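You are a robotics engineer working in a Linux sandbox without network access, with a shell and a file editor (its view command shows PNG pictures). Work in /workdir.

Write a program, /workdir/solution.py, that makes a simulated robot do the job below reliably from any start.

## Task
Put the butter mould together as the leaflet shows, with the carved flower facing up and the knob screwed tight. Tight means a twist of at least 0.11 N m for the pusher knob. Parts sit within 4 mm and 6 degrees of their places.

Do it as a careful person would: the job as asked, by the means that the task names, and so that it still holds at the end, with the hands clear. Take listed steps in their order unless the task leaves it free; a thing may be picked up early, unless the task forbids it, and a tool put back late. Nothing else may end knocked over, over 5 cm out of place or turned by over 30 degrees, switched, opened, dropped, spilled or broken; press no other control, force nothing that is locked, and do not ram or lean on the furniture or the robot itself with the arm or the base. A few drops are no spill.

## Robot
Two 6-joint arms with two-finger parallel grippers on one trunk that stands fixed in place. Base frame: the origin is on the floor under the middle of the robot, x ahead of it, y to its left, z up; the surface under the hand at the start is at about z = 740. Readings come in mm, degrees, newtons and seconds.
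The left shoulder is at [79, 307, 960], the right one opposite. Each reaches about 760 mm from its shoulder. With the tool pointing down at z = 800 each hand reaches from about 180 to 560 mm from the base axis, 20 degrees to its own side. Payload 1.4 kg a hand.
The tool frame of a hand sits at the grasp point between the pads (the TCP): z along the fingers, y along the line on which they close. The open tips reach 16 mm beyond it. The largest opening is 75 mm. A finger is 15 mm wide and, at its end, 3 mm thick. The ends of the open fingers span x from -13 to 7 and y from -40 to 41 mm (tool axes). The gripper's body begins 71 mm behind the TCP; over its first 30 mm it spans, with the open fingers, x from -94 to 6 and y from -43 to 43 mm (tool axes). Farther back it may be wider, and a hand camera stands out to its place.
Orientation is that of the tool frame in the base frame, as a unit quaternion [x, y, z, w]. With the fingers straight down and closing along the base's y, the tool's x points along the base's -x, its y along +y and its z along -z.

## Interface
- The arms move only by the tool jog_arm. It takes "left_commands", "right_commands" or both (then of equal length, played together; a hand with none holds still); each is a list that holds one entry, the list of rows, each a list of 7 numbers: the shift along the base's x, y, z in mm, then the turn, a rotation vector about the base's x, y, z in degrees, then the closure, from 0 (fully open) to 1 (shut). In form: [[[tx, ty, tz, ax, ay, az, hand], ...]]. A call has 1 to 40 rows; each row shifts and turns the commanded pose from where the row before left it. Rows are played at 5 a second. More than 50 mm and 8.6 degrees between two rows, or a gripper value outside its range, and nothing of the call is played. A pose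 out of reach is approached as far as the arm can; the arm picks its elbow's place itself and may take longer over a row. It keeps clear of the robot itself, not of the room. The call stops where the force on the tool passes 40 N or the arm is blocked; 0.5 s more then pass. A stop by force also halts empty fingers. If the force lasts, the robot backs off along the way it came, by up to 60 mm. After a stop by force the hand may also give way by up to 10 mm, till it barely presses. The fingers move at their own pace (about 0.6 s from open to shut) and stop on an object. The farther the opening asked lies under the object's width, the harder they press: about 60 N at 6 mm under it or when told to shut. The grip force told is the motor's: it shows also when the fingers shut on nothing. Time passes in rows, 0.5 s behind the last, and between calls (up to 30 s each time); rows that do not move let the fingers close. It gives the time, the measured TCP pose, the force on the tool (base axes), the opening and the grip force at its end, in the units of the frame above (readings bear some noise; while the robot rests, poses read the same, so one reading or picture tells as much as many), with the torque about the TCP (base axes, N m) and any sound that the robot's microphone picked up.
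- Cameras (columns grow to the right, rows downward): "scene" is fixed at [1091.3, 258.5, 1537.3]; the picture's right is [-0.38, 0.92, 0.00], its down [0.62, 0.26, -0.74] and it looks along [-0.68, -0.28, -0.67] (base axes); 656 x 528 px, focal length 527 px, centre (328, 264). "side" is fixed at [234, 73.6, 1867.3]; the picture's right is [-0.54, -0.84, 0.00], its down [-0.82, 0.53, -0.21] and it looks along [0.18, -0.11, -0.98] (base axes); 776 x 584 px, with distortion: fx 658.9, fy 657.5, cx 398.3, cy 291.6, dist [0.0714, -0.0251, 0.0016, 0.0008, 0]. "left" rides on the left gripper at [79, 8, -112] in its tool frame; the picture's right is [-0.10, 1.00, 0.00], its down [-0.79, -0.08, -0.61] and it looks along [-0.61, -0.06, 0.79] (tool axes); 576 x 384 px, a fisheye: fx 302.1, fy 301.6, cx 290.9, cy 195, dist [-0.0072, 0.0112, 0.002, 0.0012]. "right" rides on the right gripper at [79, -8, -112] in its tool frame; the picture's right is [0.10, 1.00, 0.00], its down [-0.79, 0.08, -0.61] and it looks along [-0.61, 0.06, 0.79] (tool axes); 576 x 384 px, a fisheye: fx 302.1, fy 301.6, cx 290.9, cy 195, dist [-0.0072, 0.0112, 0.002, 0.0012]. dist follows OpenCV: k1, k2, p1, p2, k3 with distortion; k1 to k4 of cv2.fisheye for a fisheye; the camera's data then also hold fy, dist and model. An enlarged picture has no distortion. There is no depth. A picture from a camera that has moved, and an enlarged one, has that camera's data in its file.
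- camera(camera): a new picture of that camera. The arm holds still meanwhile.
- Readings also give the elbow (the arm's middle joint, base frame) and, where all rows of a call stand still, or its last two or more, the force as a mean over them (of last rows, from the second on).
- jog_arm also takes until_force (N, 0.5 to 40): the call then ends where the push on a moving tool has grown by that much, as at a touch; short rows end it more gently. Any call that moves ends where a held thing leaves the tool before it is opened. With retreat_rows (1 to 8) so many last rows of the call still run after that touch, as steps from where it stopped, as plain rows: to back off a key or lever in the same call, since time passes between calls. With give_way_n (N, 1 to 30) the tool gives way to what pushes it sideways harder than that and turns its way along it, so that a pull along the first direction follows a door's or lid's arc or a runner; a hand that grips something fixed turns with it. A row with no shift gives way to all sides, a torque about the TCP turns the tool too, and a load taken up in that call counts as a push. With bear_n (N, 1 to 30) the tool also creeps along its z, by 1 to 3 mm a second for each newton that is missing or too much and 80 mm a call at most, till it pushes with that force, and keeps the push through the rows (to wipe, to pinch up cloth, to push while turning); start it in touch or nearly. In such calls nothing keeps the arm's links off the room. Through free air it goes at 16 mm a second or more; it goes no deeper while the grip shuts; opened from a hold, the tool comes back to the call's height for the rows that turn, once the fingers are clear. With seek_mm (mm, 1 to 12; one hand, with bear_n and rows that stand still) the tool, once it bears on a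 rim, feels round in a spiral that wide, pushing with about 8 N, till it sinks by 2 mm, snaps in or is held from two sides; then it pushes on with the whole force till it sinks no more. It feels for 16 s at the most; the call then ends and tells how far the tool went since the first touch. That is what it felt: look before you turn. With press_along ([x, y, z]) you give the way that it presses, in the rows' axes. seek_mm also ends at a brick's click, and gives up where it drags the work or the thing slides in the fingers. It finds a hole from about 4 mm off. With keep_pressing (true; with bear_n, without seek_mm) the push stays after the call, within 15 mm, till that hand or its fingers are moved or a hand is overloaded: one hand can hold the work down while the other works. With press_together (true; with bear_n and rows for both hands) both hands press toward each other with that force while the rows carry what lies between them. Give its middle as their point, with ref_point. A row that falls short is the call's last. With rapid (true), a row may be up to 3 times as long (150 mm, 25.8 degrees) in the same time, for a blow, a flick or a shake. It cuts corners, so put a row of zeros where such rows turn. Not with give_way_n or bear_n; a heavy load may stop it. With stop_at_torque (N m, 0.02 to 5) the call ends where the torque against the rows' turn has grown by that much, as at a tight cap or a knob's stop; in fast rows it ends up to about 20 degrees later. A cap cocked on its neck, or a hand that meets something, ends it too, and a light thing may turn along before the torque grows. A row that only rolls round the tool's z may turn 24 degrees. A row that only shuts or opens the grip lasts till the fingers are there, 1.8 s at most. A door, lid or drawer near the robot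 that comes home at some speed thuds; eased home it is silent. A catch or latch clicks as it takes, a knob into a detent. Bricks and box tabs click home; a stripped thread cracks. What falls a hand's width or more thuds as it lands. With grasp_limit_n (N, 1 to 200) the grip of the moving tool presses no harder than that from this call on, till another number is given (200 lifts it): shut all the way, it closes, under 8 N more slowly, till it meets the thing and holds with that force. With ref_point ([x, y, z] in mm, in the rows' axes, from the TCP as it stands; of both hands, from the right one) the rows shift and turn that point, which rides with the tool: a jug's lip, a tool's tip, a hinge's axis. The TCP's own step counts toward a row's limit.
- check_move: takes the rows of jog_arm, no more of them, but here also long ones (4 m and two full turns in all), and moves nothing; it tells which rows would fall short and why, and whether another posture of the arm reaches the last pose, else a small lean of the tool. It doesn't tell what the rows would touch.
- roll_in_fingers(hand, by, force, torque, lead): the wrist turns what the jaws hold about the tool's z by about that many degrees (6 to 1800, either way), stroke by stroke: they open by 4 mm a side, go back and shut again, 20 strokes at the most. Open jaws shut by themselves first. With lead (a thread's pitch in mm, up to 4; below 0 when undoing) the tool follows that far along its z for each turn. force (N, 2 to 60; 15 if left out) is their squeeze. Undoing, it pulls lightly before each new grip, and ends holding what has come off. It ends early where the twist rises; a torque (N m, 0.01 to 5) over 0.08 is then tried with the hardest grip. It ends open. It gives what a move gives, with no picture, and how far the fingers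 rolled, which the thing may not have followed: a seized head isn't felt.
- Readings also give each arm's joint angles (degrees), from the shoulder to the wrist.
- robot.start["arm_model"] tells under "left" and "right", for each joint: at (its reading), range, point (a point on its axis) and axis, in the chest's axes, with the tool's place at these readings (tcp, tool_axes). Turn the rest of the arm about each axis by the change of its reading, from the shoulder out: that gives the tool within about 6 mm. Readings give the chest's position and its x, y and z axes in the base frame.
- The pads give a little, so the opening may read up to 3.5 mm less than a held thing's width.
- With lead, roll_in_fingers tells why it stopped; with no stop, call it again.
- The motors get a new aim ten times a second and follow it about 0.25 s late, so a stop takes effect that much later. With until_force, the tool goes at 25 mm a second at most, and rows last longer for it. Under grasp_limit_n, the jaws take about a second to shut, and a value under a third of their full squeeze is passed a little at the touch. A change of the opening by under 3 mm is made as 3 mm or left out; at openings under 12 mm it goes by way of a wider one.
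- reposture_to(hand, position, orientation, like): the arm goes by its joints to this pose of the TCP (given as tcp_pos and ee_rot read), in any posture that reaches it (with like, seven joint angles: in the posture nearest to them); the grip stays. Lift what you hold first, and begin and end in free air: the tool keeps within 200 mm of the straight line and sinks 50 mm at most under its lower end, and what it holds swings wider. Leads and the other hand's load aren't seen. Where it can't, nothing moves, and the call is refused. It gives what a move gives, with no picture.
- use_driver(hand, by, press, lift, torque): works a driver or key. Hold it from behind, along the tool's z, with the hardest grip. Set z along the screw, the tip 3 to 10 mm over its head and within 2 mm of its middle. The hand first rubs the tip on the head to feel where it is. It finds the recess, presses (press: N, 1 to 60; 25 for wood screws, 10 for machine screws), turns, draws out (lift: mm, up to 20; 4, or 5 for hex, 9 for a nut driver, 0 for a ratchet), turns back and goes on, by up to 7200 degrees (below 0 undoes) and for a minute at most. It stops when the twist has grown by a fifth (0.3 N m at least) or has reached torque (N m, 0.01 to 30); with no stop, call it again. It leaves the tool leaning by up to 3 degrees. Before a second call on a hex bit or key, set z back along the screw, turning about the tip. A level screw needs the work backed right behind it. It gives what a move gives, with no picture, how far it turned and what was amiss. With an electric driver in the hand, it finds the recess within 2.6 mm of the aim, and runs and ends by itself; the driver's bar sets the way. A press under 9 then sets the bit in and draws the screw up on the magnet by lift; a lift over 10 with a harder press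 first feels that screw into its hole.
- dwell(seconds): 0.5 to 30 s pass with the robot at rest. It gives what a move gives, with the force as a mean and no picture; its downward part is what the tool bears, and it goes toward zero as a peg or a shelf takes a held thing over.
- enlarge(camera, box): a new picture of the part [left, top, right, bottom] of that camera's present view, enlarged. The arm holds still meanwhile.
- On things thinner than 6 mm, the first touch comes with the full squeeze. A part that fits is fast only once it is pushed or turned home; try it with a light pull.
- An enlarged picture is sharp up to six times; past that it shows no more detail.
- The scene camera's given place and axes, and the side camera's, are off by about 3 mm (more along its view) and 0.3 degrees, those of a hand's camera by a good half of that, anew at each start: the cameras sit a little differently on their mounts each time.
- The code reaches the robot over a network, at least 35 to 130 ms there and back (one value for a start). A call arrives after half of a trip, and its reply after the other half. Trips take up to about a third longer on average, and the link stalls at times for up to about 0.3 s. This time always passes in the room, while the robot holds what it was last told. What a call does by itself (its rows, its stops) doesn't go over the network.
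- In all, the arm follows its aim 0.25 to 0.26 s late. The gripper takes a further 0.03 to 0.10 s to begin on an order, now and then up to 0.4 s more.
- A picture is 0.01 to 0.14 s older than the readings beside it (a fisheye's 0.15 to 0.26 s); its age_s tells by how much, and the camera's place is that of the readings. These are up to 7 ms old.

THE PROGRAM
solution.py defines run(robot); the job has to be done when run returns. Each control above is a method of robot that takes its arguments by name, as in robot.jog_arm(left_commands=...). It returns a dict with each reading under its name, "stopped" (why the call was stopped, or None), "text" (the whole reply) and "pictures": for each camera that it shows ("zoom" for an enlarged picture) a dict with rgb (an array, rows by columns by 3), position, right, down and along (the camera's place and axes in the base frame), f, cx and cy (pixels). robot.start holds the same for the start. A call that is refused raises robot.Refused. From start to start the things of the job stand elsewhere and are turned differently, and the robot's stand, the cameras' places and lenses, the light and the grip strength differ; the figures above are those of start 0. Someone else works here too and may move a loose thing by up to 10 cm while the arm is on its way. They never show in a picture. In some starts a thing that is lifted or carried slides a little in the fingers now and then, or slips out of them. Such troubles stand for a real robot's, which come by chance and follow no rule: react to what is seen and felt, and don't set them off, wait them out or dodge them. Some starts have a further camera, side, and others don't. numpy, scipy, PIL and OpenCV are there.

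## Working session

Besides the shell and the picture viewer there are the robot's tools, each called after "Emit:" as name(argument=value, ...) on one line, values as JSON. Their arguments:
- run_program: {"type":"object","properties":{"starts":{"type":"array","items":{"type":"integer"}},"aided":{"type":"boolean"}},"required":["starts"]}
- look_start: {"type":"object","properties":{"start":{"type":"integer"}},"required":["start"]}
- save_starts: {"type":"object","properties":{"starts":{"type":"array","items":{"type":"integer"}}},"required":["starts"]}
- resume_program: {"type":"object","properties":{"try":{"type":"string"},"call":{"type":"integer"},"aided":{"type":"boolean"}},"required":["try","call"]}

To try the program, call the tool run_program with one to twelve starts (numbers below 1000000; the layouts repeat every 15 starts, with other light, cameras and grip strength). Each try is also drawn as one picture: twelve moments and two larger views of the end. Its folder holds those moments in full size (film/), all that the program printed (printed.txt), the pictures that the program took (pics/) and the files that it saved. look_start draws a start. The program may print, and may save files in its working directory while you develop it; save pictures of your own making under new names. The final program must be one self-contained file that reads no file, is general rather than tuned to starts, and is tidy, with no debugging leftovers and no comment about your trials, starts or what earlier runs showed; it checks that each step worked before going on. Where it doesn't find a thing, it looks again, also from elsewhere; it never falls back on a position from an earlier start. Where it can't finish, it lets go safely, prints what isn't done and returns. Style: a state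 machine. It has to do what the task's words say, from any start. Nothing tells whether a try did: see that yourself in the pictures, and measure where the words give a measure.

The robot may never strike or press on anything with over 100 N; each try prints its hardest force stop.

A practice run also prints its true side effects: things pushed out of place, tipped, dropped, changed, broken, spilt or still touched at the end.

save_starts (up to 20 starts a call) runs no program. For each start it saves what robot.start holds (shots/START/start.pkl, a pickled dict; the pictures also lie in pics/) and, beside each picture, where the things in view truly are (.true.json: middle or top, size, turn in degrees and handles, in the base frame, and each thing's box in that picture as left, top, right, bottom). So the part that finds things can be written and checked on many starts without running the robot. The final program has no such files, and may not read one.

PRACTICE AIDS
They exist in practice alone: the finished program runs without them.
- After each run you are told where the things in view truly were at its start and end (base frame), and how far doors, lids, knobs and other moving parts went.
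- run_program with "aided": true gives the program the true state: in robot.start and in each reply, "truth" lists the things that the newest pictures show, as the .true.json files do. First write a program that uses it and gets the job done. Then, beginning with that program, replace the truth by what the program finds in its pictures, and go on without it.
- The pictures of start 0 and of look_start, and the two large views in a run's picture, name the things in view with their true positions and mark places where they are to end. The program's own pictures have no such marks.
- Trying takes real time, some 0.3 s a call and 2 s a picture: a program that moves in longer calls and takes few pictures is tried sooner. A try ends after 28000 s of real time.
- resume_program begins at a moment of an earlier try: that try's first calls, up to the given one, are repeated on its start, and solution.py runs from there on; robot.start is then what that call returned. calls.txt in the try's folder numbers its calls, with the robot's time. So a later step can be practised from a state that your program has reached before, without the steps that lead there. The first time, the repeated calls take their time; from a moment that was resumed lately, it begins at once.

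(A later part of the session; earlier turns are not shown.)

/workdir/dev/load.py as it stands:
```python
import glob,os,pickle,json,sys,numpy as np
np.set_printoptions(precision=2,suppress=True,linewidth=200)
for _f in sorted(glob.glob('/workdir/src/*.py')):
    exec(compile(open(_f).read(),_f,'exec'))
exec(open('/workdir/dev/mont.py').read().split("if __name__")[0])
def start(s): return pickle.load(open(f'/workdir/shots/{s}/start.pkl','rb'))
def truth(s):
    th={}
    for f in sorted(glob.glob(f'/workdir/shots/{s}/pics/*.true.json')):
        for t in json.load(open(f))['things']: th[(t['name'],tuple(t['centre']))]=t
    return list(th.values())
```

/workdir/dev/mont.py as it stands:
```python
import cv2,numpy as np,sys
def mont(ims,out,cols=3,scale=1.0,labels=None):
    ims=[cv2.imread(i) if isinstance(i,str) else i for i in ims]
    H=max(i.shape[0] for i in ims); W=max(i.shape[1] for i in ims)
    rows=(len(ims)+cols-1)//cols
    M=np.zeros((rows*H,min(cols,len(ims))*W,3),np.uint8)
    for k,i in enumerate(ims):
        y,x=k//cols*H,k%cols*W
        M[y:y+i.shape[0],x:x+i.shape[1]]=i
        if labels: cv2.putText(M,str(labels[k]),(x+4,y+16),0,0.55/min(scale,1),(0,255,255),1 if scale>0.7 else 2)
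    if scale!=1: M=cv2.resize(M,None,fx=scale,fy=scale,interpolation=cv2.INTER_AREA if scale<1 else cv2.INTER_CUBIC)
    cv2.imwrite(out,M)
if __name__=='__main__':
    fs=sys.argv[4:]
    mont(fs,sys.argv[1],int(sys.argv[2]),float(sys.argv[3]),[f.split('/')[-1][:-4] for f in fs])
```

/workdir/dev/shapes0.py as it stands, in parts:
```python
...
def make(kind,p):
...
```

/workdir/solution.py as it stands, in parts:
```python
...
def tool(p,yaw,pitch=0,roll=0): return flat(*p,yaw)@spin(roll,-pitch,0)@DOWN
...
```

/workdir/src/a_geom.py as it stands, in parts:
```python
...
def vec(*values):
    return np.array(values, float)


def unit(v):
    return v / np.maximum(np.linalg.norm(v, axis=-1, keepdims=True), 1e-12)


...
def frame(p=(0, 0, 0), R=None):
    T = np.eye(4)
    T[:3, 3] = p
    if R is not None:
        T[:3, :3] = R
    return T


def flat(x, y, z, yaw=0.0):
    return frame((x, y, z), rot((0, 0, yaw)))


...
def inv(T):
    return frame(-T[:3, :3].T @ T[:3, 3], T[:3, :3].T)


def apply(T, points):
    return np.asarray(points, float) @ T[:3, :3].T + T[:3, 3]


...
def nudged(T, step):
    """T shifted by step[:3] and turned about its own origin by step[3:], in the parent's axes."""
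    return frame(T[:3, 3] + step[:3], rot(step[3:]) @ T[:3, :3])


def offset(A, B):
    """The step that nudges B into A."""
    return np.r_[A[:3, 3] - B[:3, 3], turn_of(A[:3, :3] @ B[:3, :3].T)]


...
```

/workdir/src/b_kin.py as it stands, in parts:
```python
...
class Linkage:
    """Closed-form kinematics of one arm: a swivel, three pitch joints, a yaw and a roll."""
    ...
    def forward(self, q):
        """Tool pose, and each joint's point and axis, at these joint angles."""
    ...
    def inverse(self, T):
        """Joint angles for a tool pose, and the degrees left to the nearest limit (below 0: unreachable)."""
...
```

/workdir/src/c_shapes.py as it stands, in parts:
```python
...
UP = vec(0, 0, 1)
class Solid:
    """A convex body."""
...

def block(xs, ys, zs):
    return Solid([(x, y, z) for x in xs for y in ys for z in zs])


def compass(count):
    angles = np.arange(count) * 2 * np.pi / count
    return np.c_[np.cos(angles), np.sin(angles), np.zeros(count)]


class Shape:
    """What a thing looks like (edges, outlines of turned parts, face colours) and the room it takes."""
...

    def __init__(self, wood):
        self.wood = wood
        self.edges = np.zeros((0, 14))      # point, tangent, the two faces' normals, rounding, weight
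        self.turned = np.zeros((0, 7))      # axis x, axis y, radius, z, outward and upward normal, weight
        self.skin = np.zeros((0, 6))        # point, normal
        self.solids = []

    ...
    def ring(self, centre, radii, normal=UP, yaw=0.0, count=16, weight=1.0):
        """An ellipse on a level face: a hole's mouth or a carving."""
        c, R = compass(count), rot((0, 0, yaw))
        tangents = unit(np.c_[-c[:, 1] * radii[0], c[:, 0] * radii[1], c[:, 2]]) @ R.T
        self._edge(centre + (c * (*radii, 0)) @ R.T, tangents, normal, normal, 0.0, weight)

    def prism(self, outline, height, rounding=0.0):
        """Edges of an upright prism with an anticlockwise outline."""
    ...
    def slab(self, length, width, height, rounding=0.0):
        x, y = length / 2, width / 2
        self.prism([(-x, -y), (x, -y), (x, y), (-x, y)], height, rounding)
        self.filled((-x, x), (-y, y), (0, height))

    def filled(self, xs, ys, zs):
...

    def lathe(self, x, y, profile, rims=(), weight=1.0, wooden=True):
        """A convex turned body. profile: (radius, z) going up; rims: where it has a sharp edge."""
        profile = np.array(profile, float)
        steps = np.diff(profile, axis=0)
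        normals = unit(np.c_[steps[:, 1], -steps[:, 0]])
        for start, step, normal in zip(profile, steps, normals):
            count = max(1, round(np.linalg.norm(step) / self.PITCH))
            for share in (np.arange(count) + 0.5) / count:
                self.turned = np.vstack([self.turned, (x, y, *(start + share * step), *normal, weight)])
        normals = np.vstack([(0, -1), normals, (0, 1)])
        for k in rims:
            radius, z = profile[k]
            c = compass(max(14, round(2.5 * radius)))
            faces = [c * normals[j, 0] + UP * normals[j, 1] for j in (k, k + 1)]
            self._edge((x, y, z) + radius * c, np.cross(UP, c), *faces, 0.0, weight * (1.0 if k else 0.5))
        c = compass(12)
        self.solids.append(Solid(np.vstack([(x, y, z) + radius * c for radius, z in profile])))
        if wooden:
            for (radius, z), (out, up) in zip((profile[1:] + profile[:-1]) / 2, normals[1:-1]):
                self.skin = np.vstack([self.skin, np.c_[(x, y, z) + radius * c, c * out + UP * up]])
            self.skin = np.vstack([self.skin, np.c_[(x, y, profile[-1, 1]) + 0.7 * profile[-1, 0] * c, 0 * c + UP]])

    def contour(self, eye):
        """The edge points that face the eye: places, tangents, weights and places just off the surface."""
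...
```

```bash
cd /workdir && python3 - <<'EOF'
s=open('src/c_shapes.py').read()
s=s.replace('''def block(xs, ys, zs):''','''class Rod:
    """A row of balls along a line: a rough stand-in for an arm's link."""

    def __init__(self, a, b, radius):
        self.centres = np.linspace(a, b, 2 + int(np.linalg.norm(b - a) / radius))
        self.radius = radius

    def blocks(self, eye, points):
        rays = points - eye
        share = np.clip(rays @ (self.centres - eye).T / (rays * rays).sum(1)[:, None], 0, 1)
        gaps = eye + rays[:, None] * share[..., None] - self.centres
        return (np.linalg.norm(gaps, axis=2) < self.radius).any(1)


def block(xs, ys, zs):''')
s=s.replace('''    def __init__(self, wood):
        self.wood = wood
''','''    def __init__(self):
''')
s=s.replace('''    def lathe(self, x, y, profile, rims=(), weight=1.0, wooden=True):
        """A convex turned body. profile: (radius, z) going up; rims: where it has a sharp edge."""''','''    def lathe(self, x, y, profile, rims=(), bends=(), weight=1.0, wooden=True):
        """A convex turned body. profile: (radius, z) going up; rims and bends: its sharp and its soft corners."""''')
s=s.replace('''        for k in rims:
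''','''        for k in (*rims, *bends):
''')
s=s.replace('''*faces, 0.0, weight * (1.0 if k else 0.5))''','''*faces, 0.01 * (k in bends), weight * (1.0 if k else 0.5))''')
open('src/c_shapes.py','w').write(s)
EOF
cat > src/d_parts.py <<'EOF'


# ---------------------------------------------------------------- the mould's parts and the gripper

TABLE = 740.0
MAT = vec(300, 290, 9)
POST_TOP = 101.0


class Kind:
    """One sort of part. Its frame has the origin in the middle of its underside and x along its length."""

    def __init__(self, name, size, dark=False, period=180.0):
        self.name, self.size, self.dark = name, vec(*size), dark
        self.period = period                # it looks the same after this turn about z
        self.shape = Shape()
        self.seats = []                     # where parts of this kind belong, in the base board's frame
        self.entry = 0.0                    # how far over its seat it first meets what guides it

    def corners(self):
        return np.vstack([solid.corners for solid in self.shape.solids])


def base_kind():
    kind = Kind('base board', (200, 120, POST_TOP))
    kind.shape.slab(199.3, 119.3, 18)
    for x in (-1, 1):
        kind.shape.lathe(35 * x, 0, [(4.1, 18), (4.1, 23.5), (2.5, 26.1)], rims=(0, 2))
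        for y in (-1, 1):
            kind.shape.lathe(80 * x, 36 * y, [(4, 18), (4, 98.3), (2.6, 100.8)], rims=(0, 2))
    return kind


def plate_kind():
    kind = Kind('flower plate', (107, 53, 18))
    kind.shape.slab(*kind.size)
    kind.shape.ring(18 * UP, (3.75, 3.75), count=8)
    for k, way in enumerate(compass(8)):
        kind.shape.ring(18 * UP + 13.5 * way, (7.1, 3.2), yaw=45 * k, count=10)
    for x in (-1, 1):
        for y in (-1, 1):
            kind.shape.ring(vec(37 * x, 9 * y, 18), (11, 4), yaw=28 * x * y, count=14)
    kind.seats, kind.entry = [flat(0, 0, 18)], 8.0
    return kind


def side_kind():
    kind = Kind('side board', (188, 16, 60), period=360.0)
    near, far = 54.8, 68.3
    grooved = [(94, 8), (far, 8), (far, 3), (near, 3), (near, 8)]
    kind.shape.prism([(-94, -8), (94, -8)] + grooved + [(-x, y) for x, y in grooved[::-1]], 60, 0.3)
    kind.shape.filled((-94, 94), (-8, 3), (0, 60))
    for xs in ((-94, -far), (-near, near), (far, 94)):
        kind.shape.filled(xs, (3, 8), (0, 60))
    for x in (-80, 80):
        kind.shape.ring(vec(x, 0, 60), (4.55, 4.55))
    kind.seats, kind.entry = [flat(0, -36, 18), flat(0, 36, 18, 180)], POST_TOP - 18
    return kind


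def end_kind():
    kind = Kind('end board', (65, 12, 60), dark=True)
    kind.shape.slab(*kind.size, 1.0)
    kind.seats, kind.entry = [flat(x, 0, 18, 90) for x in (-61.5, 61.5)], 60.0
    return kind


def tie_kind():
    kind = Kind('tie bar', (104, 18, 14), dark=True)
    kind.shape.slab(*kind.size, 0.5)
    for x in (-36, 36):
        kind.shape.ring(vec(x, 0, 14), (4.6, 4.6))
    kind.seats, kind.entry = [flat(x, 0, 78, 90) for x in (-80, 80)], POST_TOP - 78
    return kind


def pusher_kind():
    kind = Kind('pusher', (107, 53, 72))
    kind.shape.slab(107, 53, 14, 1.1)
    kind.shape.lathe(0, 0, [(11, 14), (11, 61)], rims=(0, 1))
    kind.shape.lathe(0, 0, [(4, 61), (4, 70.8), (3, 71.8)], rims=(0, 2), wooden=False)
    kind.seats, kind.entry = [flat(0, 0, 36)], 42.0
    return kind


def knob_kind():
    kind = Kind('knob', (42, 42, 36), dark=True, period=0.0)
    kind.shape.lathe(0, 0, [(12, 0), (12, 13)], rims=(0,))
    kind.shape.lathe(0, 0, [(12, 13), (19.5, 16), (21, 20), (21, 29), (18, 34), (6, 36)], bends=(1, 2, 3, 4))
    kind.seats, kind.entry = [flat(0, 0, 97)], 11.0
    return kind


def mat_kind():
    kind = Kind('mat', MAT)
    kind.shape.slab(*MAT)
    return kind


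BASE, PLATE, SIDE, END, TIE, PUSHER, KNOB, MATS = (
    make() for make in (base_kind, plate_kind, side_kind, end_kind, tie_kind, pusher_kind, knob_kind, mat_kind))
LEAFLET = [PLATE, SIDE, SIDE, END, END, TIE, TIE, PUSHER, KNOB]

WIDEST = 75.0
FINGER = [(16, -8, 3), (0, -20, 6), (-13, -30, 8.5), (-20, -36, 11.5), (-40, -58, 20), (-55, -96, 25), (-66, -96, 25)]
FINGER_FRONT = 7.0                          # FINGER: z, x of the back edge, thickness (tool frame)


def finger_shape(side):
    """The finger on the tool's +y or -y side, with its inner face at y = 0."""
    shape = Shape()
    front, inner, along = vec(1, 0, 0), vec(0, -side, 0), UP
    levels = np.array([[(x, y, z) for x in (FINGER_FRONT, back) for y in (0, side * thick)]
                       for z, back, thick in FINGER], float)
    shape.solids = [Solid(np.vstack(pair)) for pair in zip(levels, levels[1:])]
    for low, high in zip(levels[:3], levels[1:4]):
        outer = unit(np.cross(high[1] - low[1], front)) * -side
        back = unit(np.cross(high[2] - low[2], inner)) * -side
        shape.line(low[0], high[0], front, inner, 0.5)
        shape.line(low[1], high[1], front, outer, 0.5)
        shape.line(low[2], high[2], back, inner, 0.5)
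    shape.line(levels[0, 0], levels[0, 1], front, along, 0.5)
    shape.line(levels[0, 0], levels[0, 2], inner, along, 0.5)
    return shape


def palm_shape():
    shape = Shape()
    shape.solids = [block((-98, 8), (-43, 43), (-88, -64)), block((-98, -15), (-30, 30), (-140, -88)),
                    block((-120, 32), (-60, 60), (-200, -140)), block((-15, 70), (-14, 14), (-130, -118))]
    return shape


def hull_points(solids, pitch):
    """Points all over the surfaces of convex bodies, about pitch apart."""
    points = []
    for solid in solids:
        for a, b, c in solid.corners[ConvexHull(solid.corners).simplices]:
            n = int(np.ceil(2 * max(np.linalg.norm(v) for v in (b - a, c - b, a - c)) / pitch))
            i, j = np.nonzero(np.add.outer(np.arange(n + 1), np.arange(n + 1)) <= n)
            points.append(a + np.outer(i, b - a) / n + np.outer(j, c - a) / n)
    points = np.vstack([solid.corners for solid in solids] + points)
    first = np.unique(np.floor(points / pitch), axis=0, return_index=True)[1]
    return np.vstack([solid.corners for solid in solids] + [points[first]])


FINGERS = {side: finger_shape(side) for side in (-1, 1)}
PALM = palm_shape()
CAMERA_HOUSING = block((68, 102), (-25, 25), (-139, -105))
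FINGER_POINTS = {side: hull_points(shape.solids, 5.0) for side, shape in FINGERS.items()}
PALM_POINTS = hull_points(PALM.solids + [CAMERA_HOUSING], 14.0)


def hand_points(opening):
    """Points all over the gripper, in the tool frame."""
    return np.vstack([points + (0, side * opening / 2, 0) for side, points in FINGER_POINTS.items()] + [PALM_POINTS])
EOF
cat > src/e_fit.py <<'EOF'


# ---------------------------------------------------------------- estimating poses from pictures

class Numbers:
    """Plain unknown numbers."""

    def __init__(self, count):
        self.value = np.zeros(count)

    @staticmethod
    def moved(value, step):
        return value + step


class Node:
    """An unknown pose in its parent's frame (the base frame if there is none), with or without a shape."""

    moved = staticmethod(nudged)

    def __init__(self, value, parent=None, shape=None):
        self.value, self.parent, self.shape = value, parent, shape

    @property
    def pose(self):
        return self.parent.pose @ self.value if self.parent else self.value

    def lineage(self):
        return [self] + (self.parent.lineage() if self.parent else [])

    def leverage(self, points, directions):
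        """How far points of this node move along the directions for each of its six steps."""
        axes = self.parent.pose[:3, :3] if self.parent else np.eye(3)
        return np.c_[directions @ axes, np.radians(np.cross(points - self.pose[:3, 3], directions)) @ axes]


class Belief:
    """All unknowns with their joint covariance: an extended Kalman filter. Doubts are standard deviations."""

    def __init__(self):
        self.unknowns, self.cov = [], np.zeros((0, 0))

    def add(self, unknown, doubt):
        unknown.slot = slice(len(self.cov), len(self.cov) + len(doubt))
        self.unknowns.append(unknown)
        self.cov = np.pad(self.cov, (0, len(doubt)))
        self.loosen(unknown, doubt)
        return unknown

    def loosen(self, unknown, doubt):
        self.cov[unknown.slot, unknown.slot] += np.diag(np.square(doubt))

    def derive(self, unknown, doubt, terms=()):
        """From now on this unknown's error is a sum of (other unknown, matrix) terms, plus fresh doubt."""
        F = np.zeros((len(doubt), len(self.cov)))
        for other, matrix in terms:
            F[:, other.slot] += matrix
        rows = F @ self.cov
        self.cov[unknown.slot], self.cov[:, unknown.slot] = rows, rows.T
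        self.cov[unknown.slot, unknown.slot] = rows @ F.T
        self.loosen(unknown, doubt)

    def doubt(self, unknown):
        return np.sqrt(np.diag(self.cov)[unknown.slot])

    def save(self):
        return [unknown.value for unknown in self.unknowns], self.cov.copy()

    def restore(self, saved):
        for unknown, value in zip(self.unknowns, saved[0]):
            unknown.value = value
        self.cov = saved[1].copy()

    def shift(self, saved, steps):
        """Set all unknowns to their saved values, moved by the steps."""
        for unknown, value in zip(self.unknowns, saved[0]):
            if steps[unknown.slot].any():
                unknown.value = unknown.moved(value, steps[unknown.slot])


def sample(image, uv):
    """Bilinear samples of an image at an array of pixel places."""
    grid = uv.astype(np.float32).reshape(len(uv), -1, 2)
    values = cv2.remap(image, grid, None, cv2.INTER_LINEAR, borderMode=cv2.BORDER_REPLICATE)
    return values.reshape(uv.shape[:-1] + image.shape[2:])


class View:
    """A picture without distortion, the node of the camera that took it, and what may hide things in it."""

    BINS = 12

    def __init__(self, picture, camera, covers):
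        self.rgb = np.ascontiguousarray(picture['rgb'][..., :3]).astype(np.float32)
        self.f, self.centre = picture['f'], vec(picture['cx'], picture['cy']) - 0.5
        self.size = vec(self.rgb.shape[1], self.rgb.shape[0])
        self.camera, self.covers = camera, covers
        self._tensors, self._layers = {}, {}

    def project(self, points):
        x = apply(inv(self.camera.pose), points)
        depth = np.maximum(x[..., 2:], 1.0)
        return x[..., :2] / depth * self.f + self.centre, depth[..., 0]

    def inside(self, uv, margin=3):
        return ((uv > margin) & (uv < self.size - 1 - margin)).all(-1)

    def hidden(self, points, owner):
        eye = self.camera.pose[:3, 3]
        mask = np.zeros(len(points), bool)
        for node in {owner, *self.covers} if len(points) else ():
            back = inv(node.pose)
            own_eye, own_points = apply(back, eye), apply(back, points)
            for solid in node.shape.solids:
                mask |= solid.blocks(own_eye, own_points)
        return mask

    def tensor(self, blur):
        """Colour structure tensor (xx, xy, yy), and the local brightness."""
        if blur not in self._tensors:
            smooth = cv2.GaussianBlur(self.rgb, (0, 0), blur)
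            gx, gy = (cv2.Sobel(smooth, cv2.CV_32F, *order, scale=1 / 8) for order in ((1, 0), (0, 1)))
            light = cv2.GaussianBlur(smooth.mean(2), (0, 0), 2 * blur)
            self._tensors[blur] = cv2.merge([(gx * gx).sum(2), (gx * gy).sum(2), (gy * gy).sum(2), light])
        return self._tensors[blur]

    def strength(self, uv, normals, blur):
        """Edge strength across the normals at these places (points x places x 2); about 1 at a faint edge."""
        xx, xy, yy, light = np.moveaxis(sample(self.tensor(blur), uv), -1, 0)
        nx, ny = normals[:, :1], normals[:, 1:]
        across = np.maximum(xx * nx * nx + 2 * xy * nx * ny + yy * ny * ny, 0)
        along = np.maximum(xx + yy - across, 0)
        return np.maximum(np.sqrt(across) - np.sqrt(along), 0) * np.hypot(blur, 1.2) / (1.2 + 0.035 * light)

    def layers(self, cell):
        """For each direction of edge, a coarse map (a cell is so many pixels) of where there is one."""
        if cell not in self._layers:
            xx, xy, yy, light = cv2.split(self.tensor(1.0))
            size = np.sqrt(np.sqrt((xx - yy) ** 2 + 4 * xy ** 2)) * np.hypot(1.0, 1.2) / (1.2 + 0.035 * light)
            merit, heading = size ** 2 / (size ** 2 + 1.5), np.arctan2(2 * xy, xx - yy)
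            maps = []
            for k in range(self.BINS):
                layer = merit * np.maximum(np.cos(heading - np.float32(2 * np.pi * k / self.BINS)), 0) ** 4
                layer = cv2.dilate(layer.astype(np.float32), np.ones((cell + 1, cell + 1), np.uint8))
                maps.append(cv2.GaussianBlur(layer[::cell, ::cell], (0, 0), 0.6))
            self._layers[cell] = np.array(maps)
        return self._layers[cell]


class Trace:
    """The visible edge points of one node in one view."""

    def __init__(self, view, node):
        self.view, self.node = view, node
        T = node.pose
        places, tangents, weights, probes = node.shape.contour(apply(inv(T), view.camera.pose[:3, 3]))
        uv, depth = view.project(apply(T, places))
        ok = view.inside(uv) & (depth > 20)
        ok[ok] = ~view.hidden(apply(T, probes[ok]), node)
        self.places, self.weights, self.uv = places[ok], weights[ok], uv[ok]
        along = unit(view.project(apply(T, (places + 0.2 * tangents)[ok]))[0] - self.uv)
        self.normals = np.c_[along[:, 1], -along[:, 0]]
        self.scale = view.f / depth[ok]     # pixels per mm

    def __len__(self):
        return len(self.places)

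    def scan(self, reach, blur):
        """List the edges in the picture within reach pixels of each point."""
        step = max(0.5, blur / 2)
        offsets = np.arange(-np.ceil(reach / step) - 1, np.ceil(reach / step) + 2) * step
        line = self.uv[:, None] + offsets[:, None] * self.normals[:, None]
        aside = np.c_[-self.normals[:, 1], self.normals[:, 0]] * np.clip(0.4 * self.scale, 0.5, 2.0)[:, None]
        s = sum(self.view.strength(line + k * aside[:, None], self.normals, blur) for k in (-1, 0, 1)) / 3
        left, mid, right = s[:, :-2], s[:, 1:-1], s[:, 2:]
        peak = (mid > left) & (mid >= right)
        bend = np.where(peak, left + right - 2 * mid, -1.0)
        self.found = offsets[1:-1] + step * np.where(peak, 0.5 * (left - right) / np.minimum(bend, -1e-9), 0)
        self.merit = np.where(peak, mid ** 2 / (mid ** 2 + 1.0), 0) * (mid > 0.4)

    def moved(self):
        """How many pixels each point has moved across its edge since the trace was made."""
        return ((self.view.project(apply(self.node.pose, self.places))[0] - self.uv) * self.normals).sum(1)

    def match(self, spread):
        """Each point's distance to its likeliest edge in pixels, and the weight that this deserves."""
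        gaps = self.found - self.moved()[:, None]
        odds = self.merit * np.exp(-0.5 * (gaps / spread) ** 2)
        rows, best = np.arange(len(gaps)), odds.argmax(1)
        noise = 4.0 * (0.25 ** 2 + (0.12 * self.scale) ** 2 + (0.3 * spread) ** 2)
        return gaps[rows, best], odds[rows, best] / (odds.sum(1) + 0.25) * self.weights / noise

    def slopes(self, count):
        """Pixels across the edge for a step of each of the belief's count numbers."""
        points = apply(self.node.pose, self.places)
        camera = self.view.camera.pose
        x = apply(inv(camera), points)
        pull = np.c_[self.normals, -(self.normals * x[:, :2]).sum(1) / x[:, 2]] * (self.view.f / x[:, 2:])
        pull = pull @ camera[:3, :3].T
        own, seer = set(self.node.lineage()), set(self.view.camera.lineage())
        J = np.zeros((len(self), count))
        for node in own ^ seer:
            J[:, node.slot] = node.leverage(points, pull) * (1 if node in own else -1)
        return J

    def hits(self):
        """For each point, how well it lies on an edge of the picture (0 to 1)."""
        slack = np.maximum(1.0, 0.3 * self.scale)[:, None]
        self.scan(3 * slack.max(), 1.0)
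        return (self.merit * np.exp(-0.5 * (self.found / slack) ** 2)).max(1)


def traces_of(view, nodes):
    return [trace for trace in (Trace(view, node) for node in nodes) if len(trace) >= 4]


def support(traces):
    """The share of the edge points that lie on edges of the picture."""
    weight = sum(trace.weights.sum() for trace in traces)
    return sum(trace.hits() @ trace.weights for trace in traces) / weight if weight else 0.0


def warp_slopes(trace, middle):
    """Pixels across the edge for a shift (two), a twist and a zoom about the middle."""
    arms, normals = trace.uv - middle, trace.normals
    return np.c_[normals, arms[:, 0] * normals[:, 1] - arms[:, 1] * normals[:, 0], (arms * normals).sum(1)]


def seek(belief, traces):
    """Slide, twist and zoom the traces over their picture as far as the belief allows.

    Returns the best few matches, each as a list of every trace's pixels to go across its edges.
    """
    view = traces[0].view
    uv, normals, weights = (np.concatenate([getattr(t, name) for t in traces]) for name in ('uv', 'normals', 'weights'))
    middle = uv.mean(0)
    radius = np.linalg.norm(uv - middle, axis=1).max()
    warps = [warp_slopes(trace, middle) for trace in traces]
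    B = np.vstack(warps) / (1, 1, radius, radius)
    gain = np.linalg.solve(B.T @ B + np.eye(4), B.T) @ np.vstack([t.slopes(len(belief.cov)) for t in traces])
    spans = 3 * np.sqrt(np.einsum('ij,jk,ik->i', gain, belief.cov, gain))
    reach = min(spans[:2].max(), 260)
    if spans.max() < 2.5 * np.median(traces[0].scale):
        return []
    cell = max(2, int(np.ceil(reach / 22)))
    cells = int(np.ceil(reach / cell))
    pad = 2 * cells + 4
    layers = np.pad(view.layers(cell), ((0, 0), (pad, pad), (pad, pad)))
    windows = np.lib.stride_tricks.sliding_window_view(layers, (2 * cells + 1,) * 2, axis=(1, 2))
    every = max(1, len(uv) // 200)
    arms, weights = (uv - middle)[::every], weights[::every]
    headings = np.arctan2(normals[::every, 1], normals[::every, 0])
    twists, zooms = (np.linspace(-1, 1, 2 * n + 1) * (n > 0) * min(span / radius, most)
                     for span, most in zip(spans[2:], (0.4, 0.15)) for n in [min(4, round(span / (2.5 * cell)))])
    matches = []
    for twist in twists:
        kinds = np.round((headings + twist) * view.BINS / np.pi).astype(int) % view.BINS
        for zoom in zooms:
            places = middle + arms @ np.array([[1 + zoom, twist], [-twist, 1 + zoom]])
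            corner = np.clip(np.round(places / cell).astype(int) + pad - cells, 0, np.array(windows.shape[2:0:-1]) - 1)
            scores = np.tensordot(weights, windows[kinds, corner[:, 1], corner[:, 0]], 1)
            for _ in range(3):
                row, column = np.unravel_index(scores.argmax(), scores.shape)
                matches.append((scores[row, column], vec((column - cells) * cell, (row - cells) * cell, twist, zoom)))
                scores[max(row - 2, 0):row + 3, max(column - 2, 0):column + 3] = 0
    matches.sort(key=lambda match: -match[0])
    best = []
    for score, warp in matches:
        if score > 0.8 * matches[0][0] and all(np.linalg.norm((warp - other)[:2]) > 2.5 * cell for other in best):
            best.append(warp)
    return [[slopes @ warp for slopes in warps] for warp in best[:3]]


def fit(belief, view, nodes, hint=None, reaches=(2.5, 1.2, 0.6)):
    """Update the belief so that the nodes' edges lie on the picture's. hint: a match of seek to start from.

    reaches: how many mm to search in each round. Returns the surprise: the update's size in doubts.
    """
    prior = belief.save()
    P, steps = prior[1], np.zeros(len(belief.cov))
    pull, used, H = np.zeros(0), np.zeros(0, int), np.zeros((0, 0))

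    def advance(traces, matches):
        J = np.vstack([trace.slopes(len(P)) for trace in traces])
        gaps, weights = (np.concatenate(column) for column in zip(*matches))
        used = np.flatnonzero(J.any(0))
        J = J[:, used]
        H = J.T @ (J * weights[:, None])
        pull = np.linalg.solve(np.eye(len(used)) + H @ P[np.ix_(used, used)], J.T @ (gaps * weights) + H @ steps[used])
        steps[:] = P[:, used] @ pull
        belief.shift(prior, steps)
        return pull, used, H

    if hint:
        traces = traces_of(view, nodes)
        for _ in range(2):
            advance(traces, [(goal - t.moved(), t.weights / (4 * t.scale) ** 2) for t, goal in zip(traces, hint)])
    for reach in reaches:
        traces = traces_of(view, nodes)
        if not traces:
            break
        spreads = [max(0.9, reach * np.median(trace.scale)) for trace in traces]
        for trace, spread in zip(traces, spreads):
            trace.scan(2.5 * spread, 1.0 if spread < 5 else 2.0)
        for narrowing in (1.0, 0.85, 0.7):
            pull, used, H = advance(traces, [t.match(spread * narrowing) for t, spread in zip(traces, spreads)])
    cov = P - P[:, used] @ np.linalg.solve(np.eye(len(used)) + H @ P[np.ix_(used, used)], H) @ P[used]
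    belief.cov = (cov + cov.T) / 2
    return float(np.sqrt(max(pull @ steps[used], 0)))
EOF
cat > src/f_robot.py <<'EOF'


# ---------------------------------------------------------------- arms and cameras

def camera_pose(picture):
    u, _, vt = np.linalg.svd(np.c_[picture['right'], picture['down'], picture['along']])
    return frame(picture['position'], u @ vt)


class Arm:
    """One arm. Poses given to it are true ones; it keeps learning how its readings differ from the truth."""

    FRICTION = vec(0.1, 0.2, 0.25, 0.27, 0.2, 0.37)       # degrees by which each joint trails its command
    ERRORS = np.r_[[0.7, 0.8, 0.8, 1.5, 1.5, 2.0], [0.8] * 4, [1.5] * 3, [1.0] * 3, [2.0] * 3]
    PLAY = vec(0.9, 0.9, 0.9, 0.2, 0.2, 0.2)              # error that no posture explains
    JITTER = vec(0.4, 0.4, 0.4, 0.15, 0.15, 0.15)         # error that is new after every move

    def __init__(self, robot, name, belief):
        self.robot, self.name, self.belief = robot, name, belief
        start = robot.start
        self.linkage = Linkage(start['arm_model'][name], frame(start['chest position']))
        self.read = self._reading(start)
        self.errors = belief.add(Numbers(len(self.ERRORS)), self.ERRORS)
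        self.tool = belief.add(Node(self.read, shape=PALM), self.PLAY)
        self.slopes = self._slopes(self.read)
        belief.derive(self.tool, self.PLAY, [(self.errors, self.slopes)])
        self.fingers = {side: belief.add(Node(np.eye(4), self.tool, shape), [0] * 6) for side, shape in FINGERS.items()}
        self.links = Node(np.eye(4), shape=Shape())
        self.trail = np.zeros(6)            # the way each joint last moved
        self.opening = WIDEST               # as ordered
        self.load = None
        self._follow(start)

    def _reading(self, reply):
        return frame(reply[self.name + '_tcp_pos'], Rotation.from_quat(reply[self.name + '_ee_rot']).as_matrix())

    def _slopes(self, read):
        """The tool's error for each of the arm's errors: joint offsets, joint sag, tool offsets and a shift."""
        T, points, axes = self.linkage.forward(self.linkage.inverse(read)[0])
        joints = np.c_[np.radians(np.cross(axes, T[:3, 3] - points)), axes].T
        weight = (np.cross(apply(T, (-44, 0, -110)) - points, -UP) * axes).sum(1) / 300
        return np.c_[joints, (joints * weight)[:, 1:5], np.kron(np.eye(2), T[:3, :3]), np.eye(6, 3)]

    def _follow(self, reply):
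        """Carry the belief over to a new reading."""
        read = self._reading(reply)
        slopes = self._slopes(read)
        way = offset(read, self.read)
        kept = np.exp(-np.linalg.norm(way[:3]) / 400 - np.linalg.norm(way[3:]) / 120)
        change = slopes - kept * self.slopes
        self.tool.value = nudged(read, kept * offset(self.tool.value, self.read) + change @ self.errors.value)
        self.belief.derive(self.tool, np.hypot(self.PLAY * np.sqrt(1 - kept ** 2), self.JITTER),
                           [(self.tool, kept * np.eye(6)), (self.errors, change)])
        self.read, self.slopes, self.reply = read, slopes, reply
        self.width = reply[self.name + '_width']
        for side, finger in self.fingers.items():
            finger.value = frame((0, side * self.width / 2, 0))
            self.belief.derive(finger, (0.15, 0.3, 0.15, 0.1, 0.1, 0.1))
        self.links.shape.solids = self.rods(self.joints())

    def rods(self, q):
        T, points, _ = self.linkage.forward(q)
        return [Rod(a, b, 50.0) for a, b in zip(points[1:], [*points[2:], apply(T, (-44, 0, -150))])]

    def joints(self):
        return self.linkage.inverse(self.read)[0]

    def reading_for(self, T):
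        """What the arm would read with its tool truly at T."""
        way = offset(T, self.tool.value)
        kept = np.exp(-np.linalg.norm(way[:3]) / 400 - np.linalg.norm(way[3:]) / 120)
        error = offset(self.tool.value, self.read)
        guess = nudged(T, -error)
        return nudged(T, -kept * error - (self._slopes(guess) - kept * self.slopes) @ self.errors.value)

    def room(self, T):
        """Degrees left to the nearest joint limit with the tool at about T."""
        return self.linkage.inverse(nudged(T, -offset(self.tool.value, self.read)))[1]

    def _row(self, step):
        return [*map(float, step), float(np.clip(1 - self.opening / WIDEST, 0, 1))]

    def jog(self, steps, **options):
        """Play steps of the commanded pose. Returns why the arm stopped short, if it did."""
        for first in range(0, len(steps), 40):
            rows = [self._row(step) for step in steps[first:first + 40]]
            reply = self.robot.jog_arm(**{self.name + '_commands': [rows]}, **options)
            self._follow(reply)
            if reply['stopped']:
                return reply['stopped']
        return None

    def glide(self, poses, **options):
        """Pass through true tool poses, one a row, making up for the joints' friction, and come to rest."""
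        q = self.joints()
        aim = self.linkage.forward(q + self.FRICTION * self.trail)[0]
        steps = []
        for T in poses:
            goal = self.linkage.inverse(self.reading_for(T))[0]
            self.trail = np.where(np.abs(goal - q) > 0.02, np.sign(goal - q), self.trail)
            q, last = goal, aim
            aim = self.linkage.forward(q + self.FRICTION * self.trail)[0]
            step = offset(aim, last)
            pieces = int(np.ceil(max(np.linalg.norm(step[:3]) / 48, np.linalg.norm(step[3:]) / 8.4, 1e-9)))
            steps += [step / pieces] * pieces
        return self.jog(steps + [np.zeros(6)] * 2, **options)

    def slide(self, T, pace=25.0, **options):
        """Go straight to a true tool pose, by about pace mm a row."""
        start = self.tool.value
        way = offset(T, start)
        rows = int(np.ceil(max(np.linalg.norm(way[:3]), 5 * np.linalg.norm(way[3:]), 1e-9) / pace))
        return self.glide([nudged(start, way * (k + 1) / rows) for k in range(rows)], **options)

    def set_fingers(self, opening, **options):
        self.opening = opening
        return self.jog([np.zeros(6)] * 4, **options)


class Camera:
    """A fixed camera, or one that rides on an arm."""

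    def __init__(self, robot, name, belief, arm=None):
        self.robot, self.name, self.arm = robot, name, arm
        self.lens = robot.start['pictures'][name]
        pose = camera_pose(self.lens)
        if arm:
            self.node = belief.add(Node(inv(arm.read) @ pose, arm.tool), [1.8] * 3 + [0.25] * 3)
        else:
            self.node = belief.add(Node(pose), [3.5] * 3 + [0.35] * 3)

    def pixels(self, slopes):
        """Where rays (x / z, y / z) lie in the plain picture."""
        lens = self.lens
        K = np.array([[lens['f'], 0, lens['cx']], [0, lens.get('fy', lens['f']), lens['cy']], [0, 0, 1]], float)
        rays, still = np.c_[slopes, np.ones(len(slopes))], np.zeros(3)
        if lens.get('model') == 'fisheye':
            return cv2.fisheye.projectPoints(rays[None], still, still, K, np.array(lens['dist'], float))[0][0]
        return cv2.projectPoints(rays, still, still, K, np.array(lens.get('dist', np.zeros(5)), float))[0][:, 0]

    def box(self, points):
        """The part of the plain picture whose enlargement shows the points; None if they are out of view."""
        x = apply(inv(self.node.pose), points)
        slopes = np.clip(x[:, :2] / np.maximum(x[:, 2:], 1.0), -1.3, 1.3)
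        low, high = slopes.min(0), slopes.max(0)
        size = vec(*self.lens['rgb'].shape[1::-1])
        if self.arm:
            # The enlargement is the square round the box: a flat box gives a better hold on its height.
            middle = np.clip((low + high) / 2, (-0.9, -0.6), (0.9, 0.6))
            half = np.clip(np.maximum(high - middle, middle - low).max() * 1.08, 0.2, 1.1)
            (left, row), (right, other_row) = self.pixels(middle + [(-half, 0), (half, 0)])
            corners = np.array([(left, (row + other_row) / 2 - 8), (right, (row + other_row) / 2 + 8)])
        else:
            uv = self.pixels(slopes)
            low, high = np.maximum(uv.min(0), 0), np.minimum(uv.max(0), size)
            if (high - low).min() < 8:
                return None
            half = size * np.clip(((high - low + 8) / size).max(), 1 / 6, 1) / 2
            middle = np.clip((low + high) / 2, half, size - half)
            corners = np.array([middle - half, middle + half])
        corners = np.clip(np.round(corners), 0, size).astype(int)
        return corners.ravel().tolist() if (corners[1] - corners[0]).min() >= 8 else None

    def view(self, points, covers):
        box = self.box(points)
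        if box is None:
            return None
        return View(self.robot.enlarge(camera=self.name, box=box)['pictures']['zoom'], self.node, covers)
EOF
cat > tmp/t.py <<'EOF'
exec(open('/workdir/dev/load.py').read())
print(len(hand_points(30)),len(PALM_POINTS))
e=FINGERS[1].edges; print(e[::4])
e=FINGERS[-1].edges; print(e[:12:4])
r=start(0); print(r['chest axes'], [start(s)['chest position'] for s in range(5)])
EOF
python3 tmp/t.py
```

```text
2364 703
[[  7.     0.    14.5    0.     0.    -1.     1.     0.     0.     0.    -1.     0.     0.5    1.  ]
 [  7.     0.     1.5    0.     0.    -1.     1.     0.     0.     0.    -1.     0.     0.5    1.  ]
 [  7.     5.11   4.74   0.     0.18  -0.98   1.     0.     0.    -0.     0.98   0.18   0.5    1.  ]
 [-12.3    0.    10.27  -0.6    0.    -0.8    0.8   -0.    -0.6    0.    -1.     0.     0.5    1.  ]
 [-19.1    0.     1.2   -0.6    0.    -0.8    0.8   -0.    -0.6    0.    -1.     0.     0.5    1.  ]
 [  7.     0.   -11.5    0.     0.    -1.     1.     0.     0.     0.    -1.     0.     0.5    1.  ]
 [  7.     8.22 -11.53   0.     0.19  -0.98   1.     0.     0.    -0.     0.98   0.19   0.5    1.  ]
 [-27.04   0.    -9.16  -0.61   0.    -0.79   0.79  -0.    -0.61   0.    -1.     0.     0.5    1.  ]
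 [  7.     9.09 -14.38   0.     0.39  -0.92   1.     0.     0.    -0.     0.92   0.39   0.5    1.  ]
 [-33.     0.   -16.5   -0.65   0.    -0.76   0.76  -0.    -0.65   0.    -1.     0.     0.5    1.  ]
 [  5.5    0.    16.    -1.     0.     0.     0.    -1.     0.     0.     0.     1.     0.5    1.  ]
 [ -6.5    0.    16.    -1.     0.     0.     0.    -1.     0.     0.     0.     1.     0.5    1.  ]]
[[ 7.    0.   14.5   0.    0.   -1.    1.    0.    0.    0.    1.    0.    0.5   1.  ]
 [ 7.    0.    1.5   0.    0.   -1.    1.    0.    0.    0.    1.    0.    0.5   1.  ]
 [ 7.   -5.11  4.74  0.   -0.18 -0.98  1.    0.    0.    0.   -0.98  0.18  0.5   1.  ]]
[[1.0, -0.0002, 0.0], [0.0002, 1.0, 0.0], [0.0, 0.0, 1.0]] [[0.0, -0.1, 960.0], [0.2, 0.2, 960.1], [-0.1, -0.1, 959.9], [0.2, -0.0, 959.8], [0.0, -0.0, 960.0]]
```

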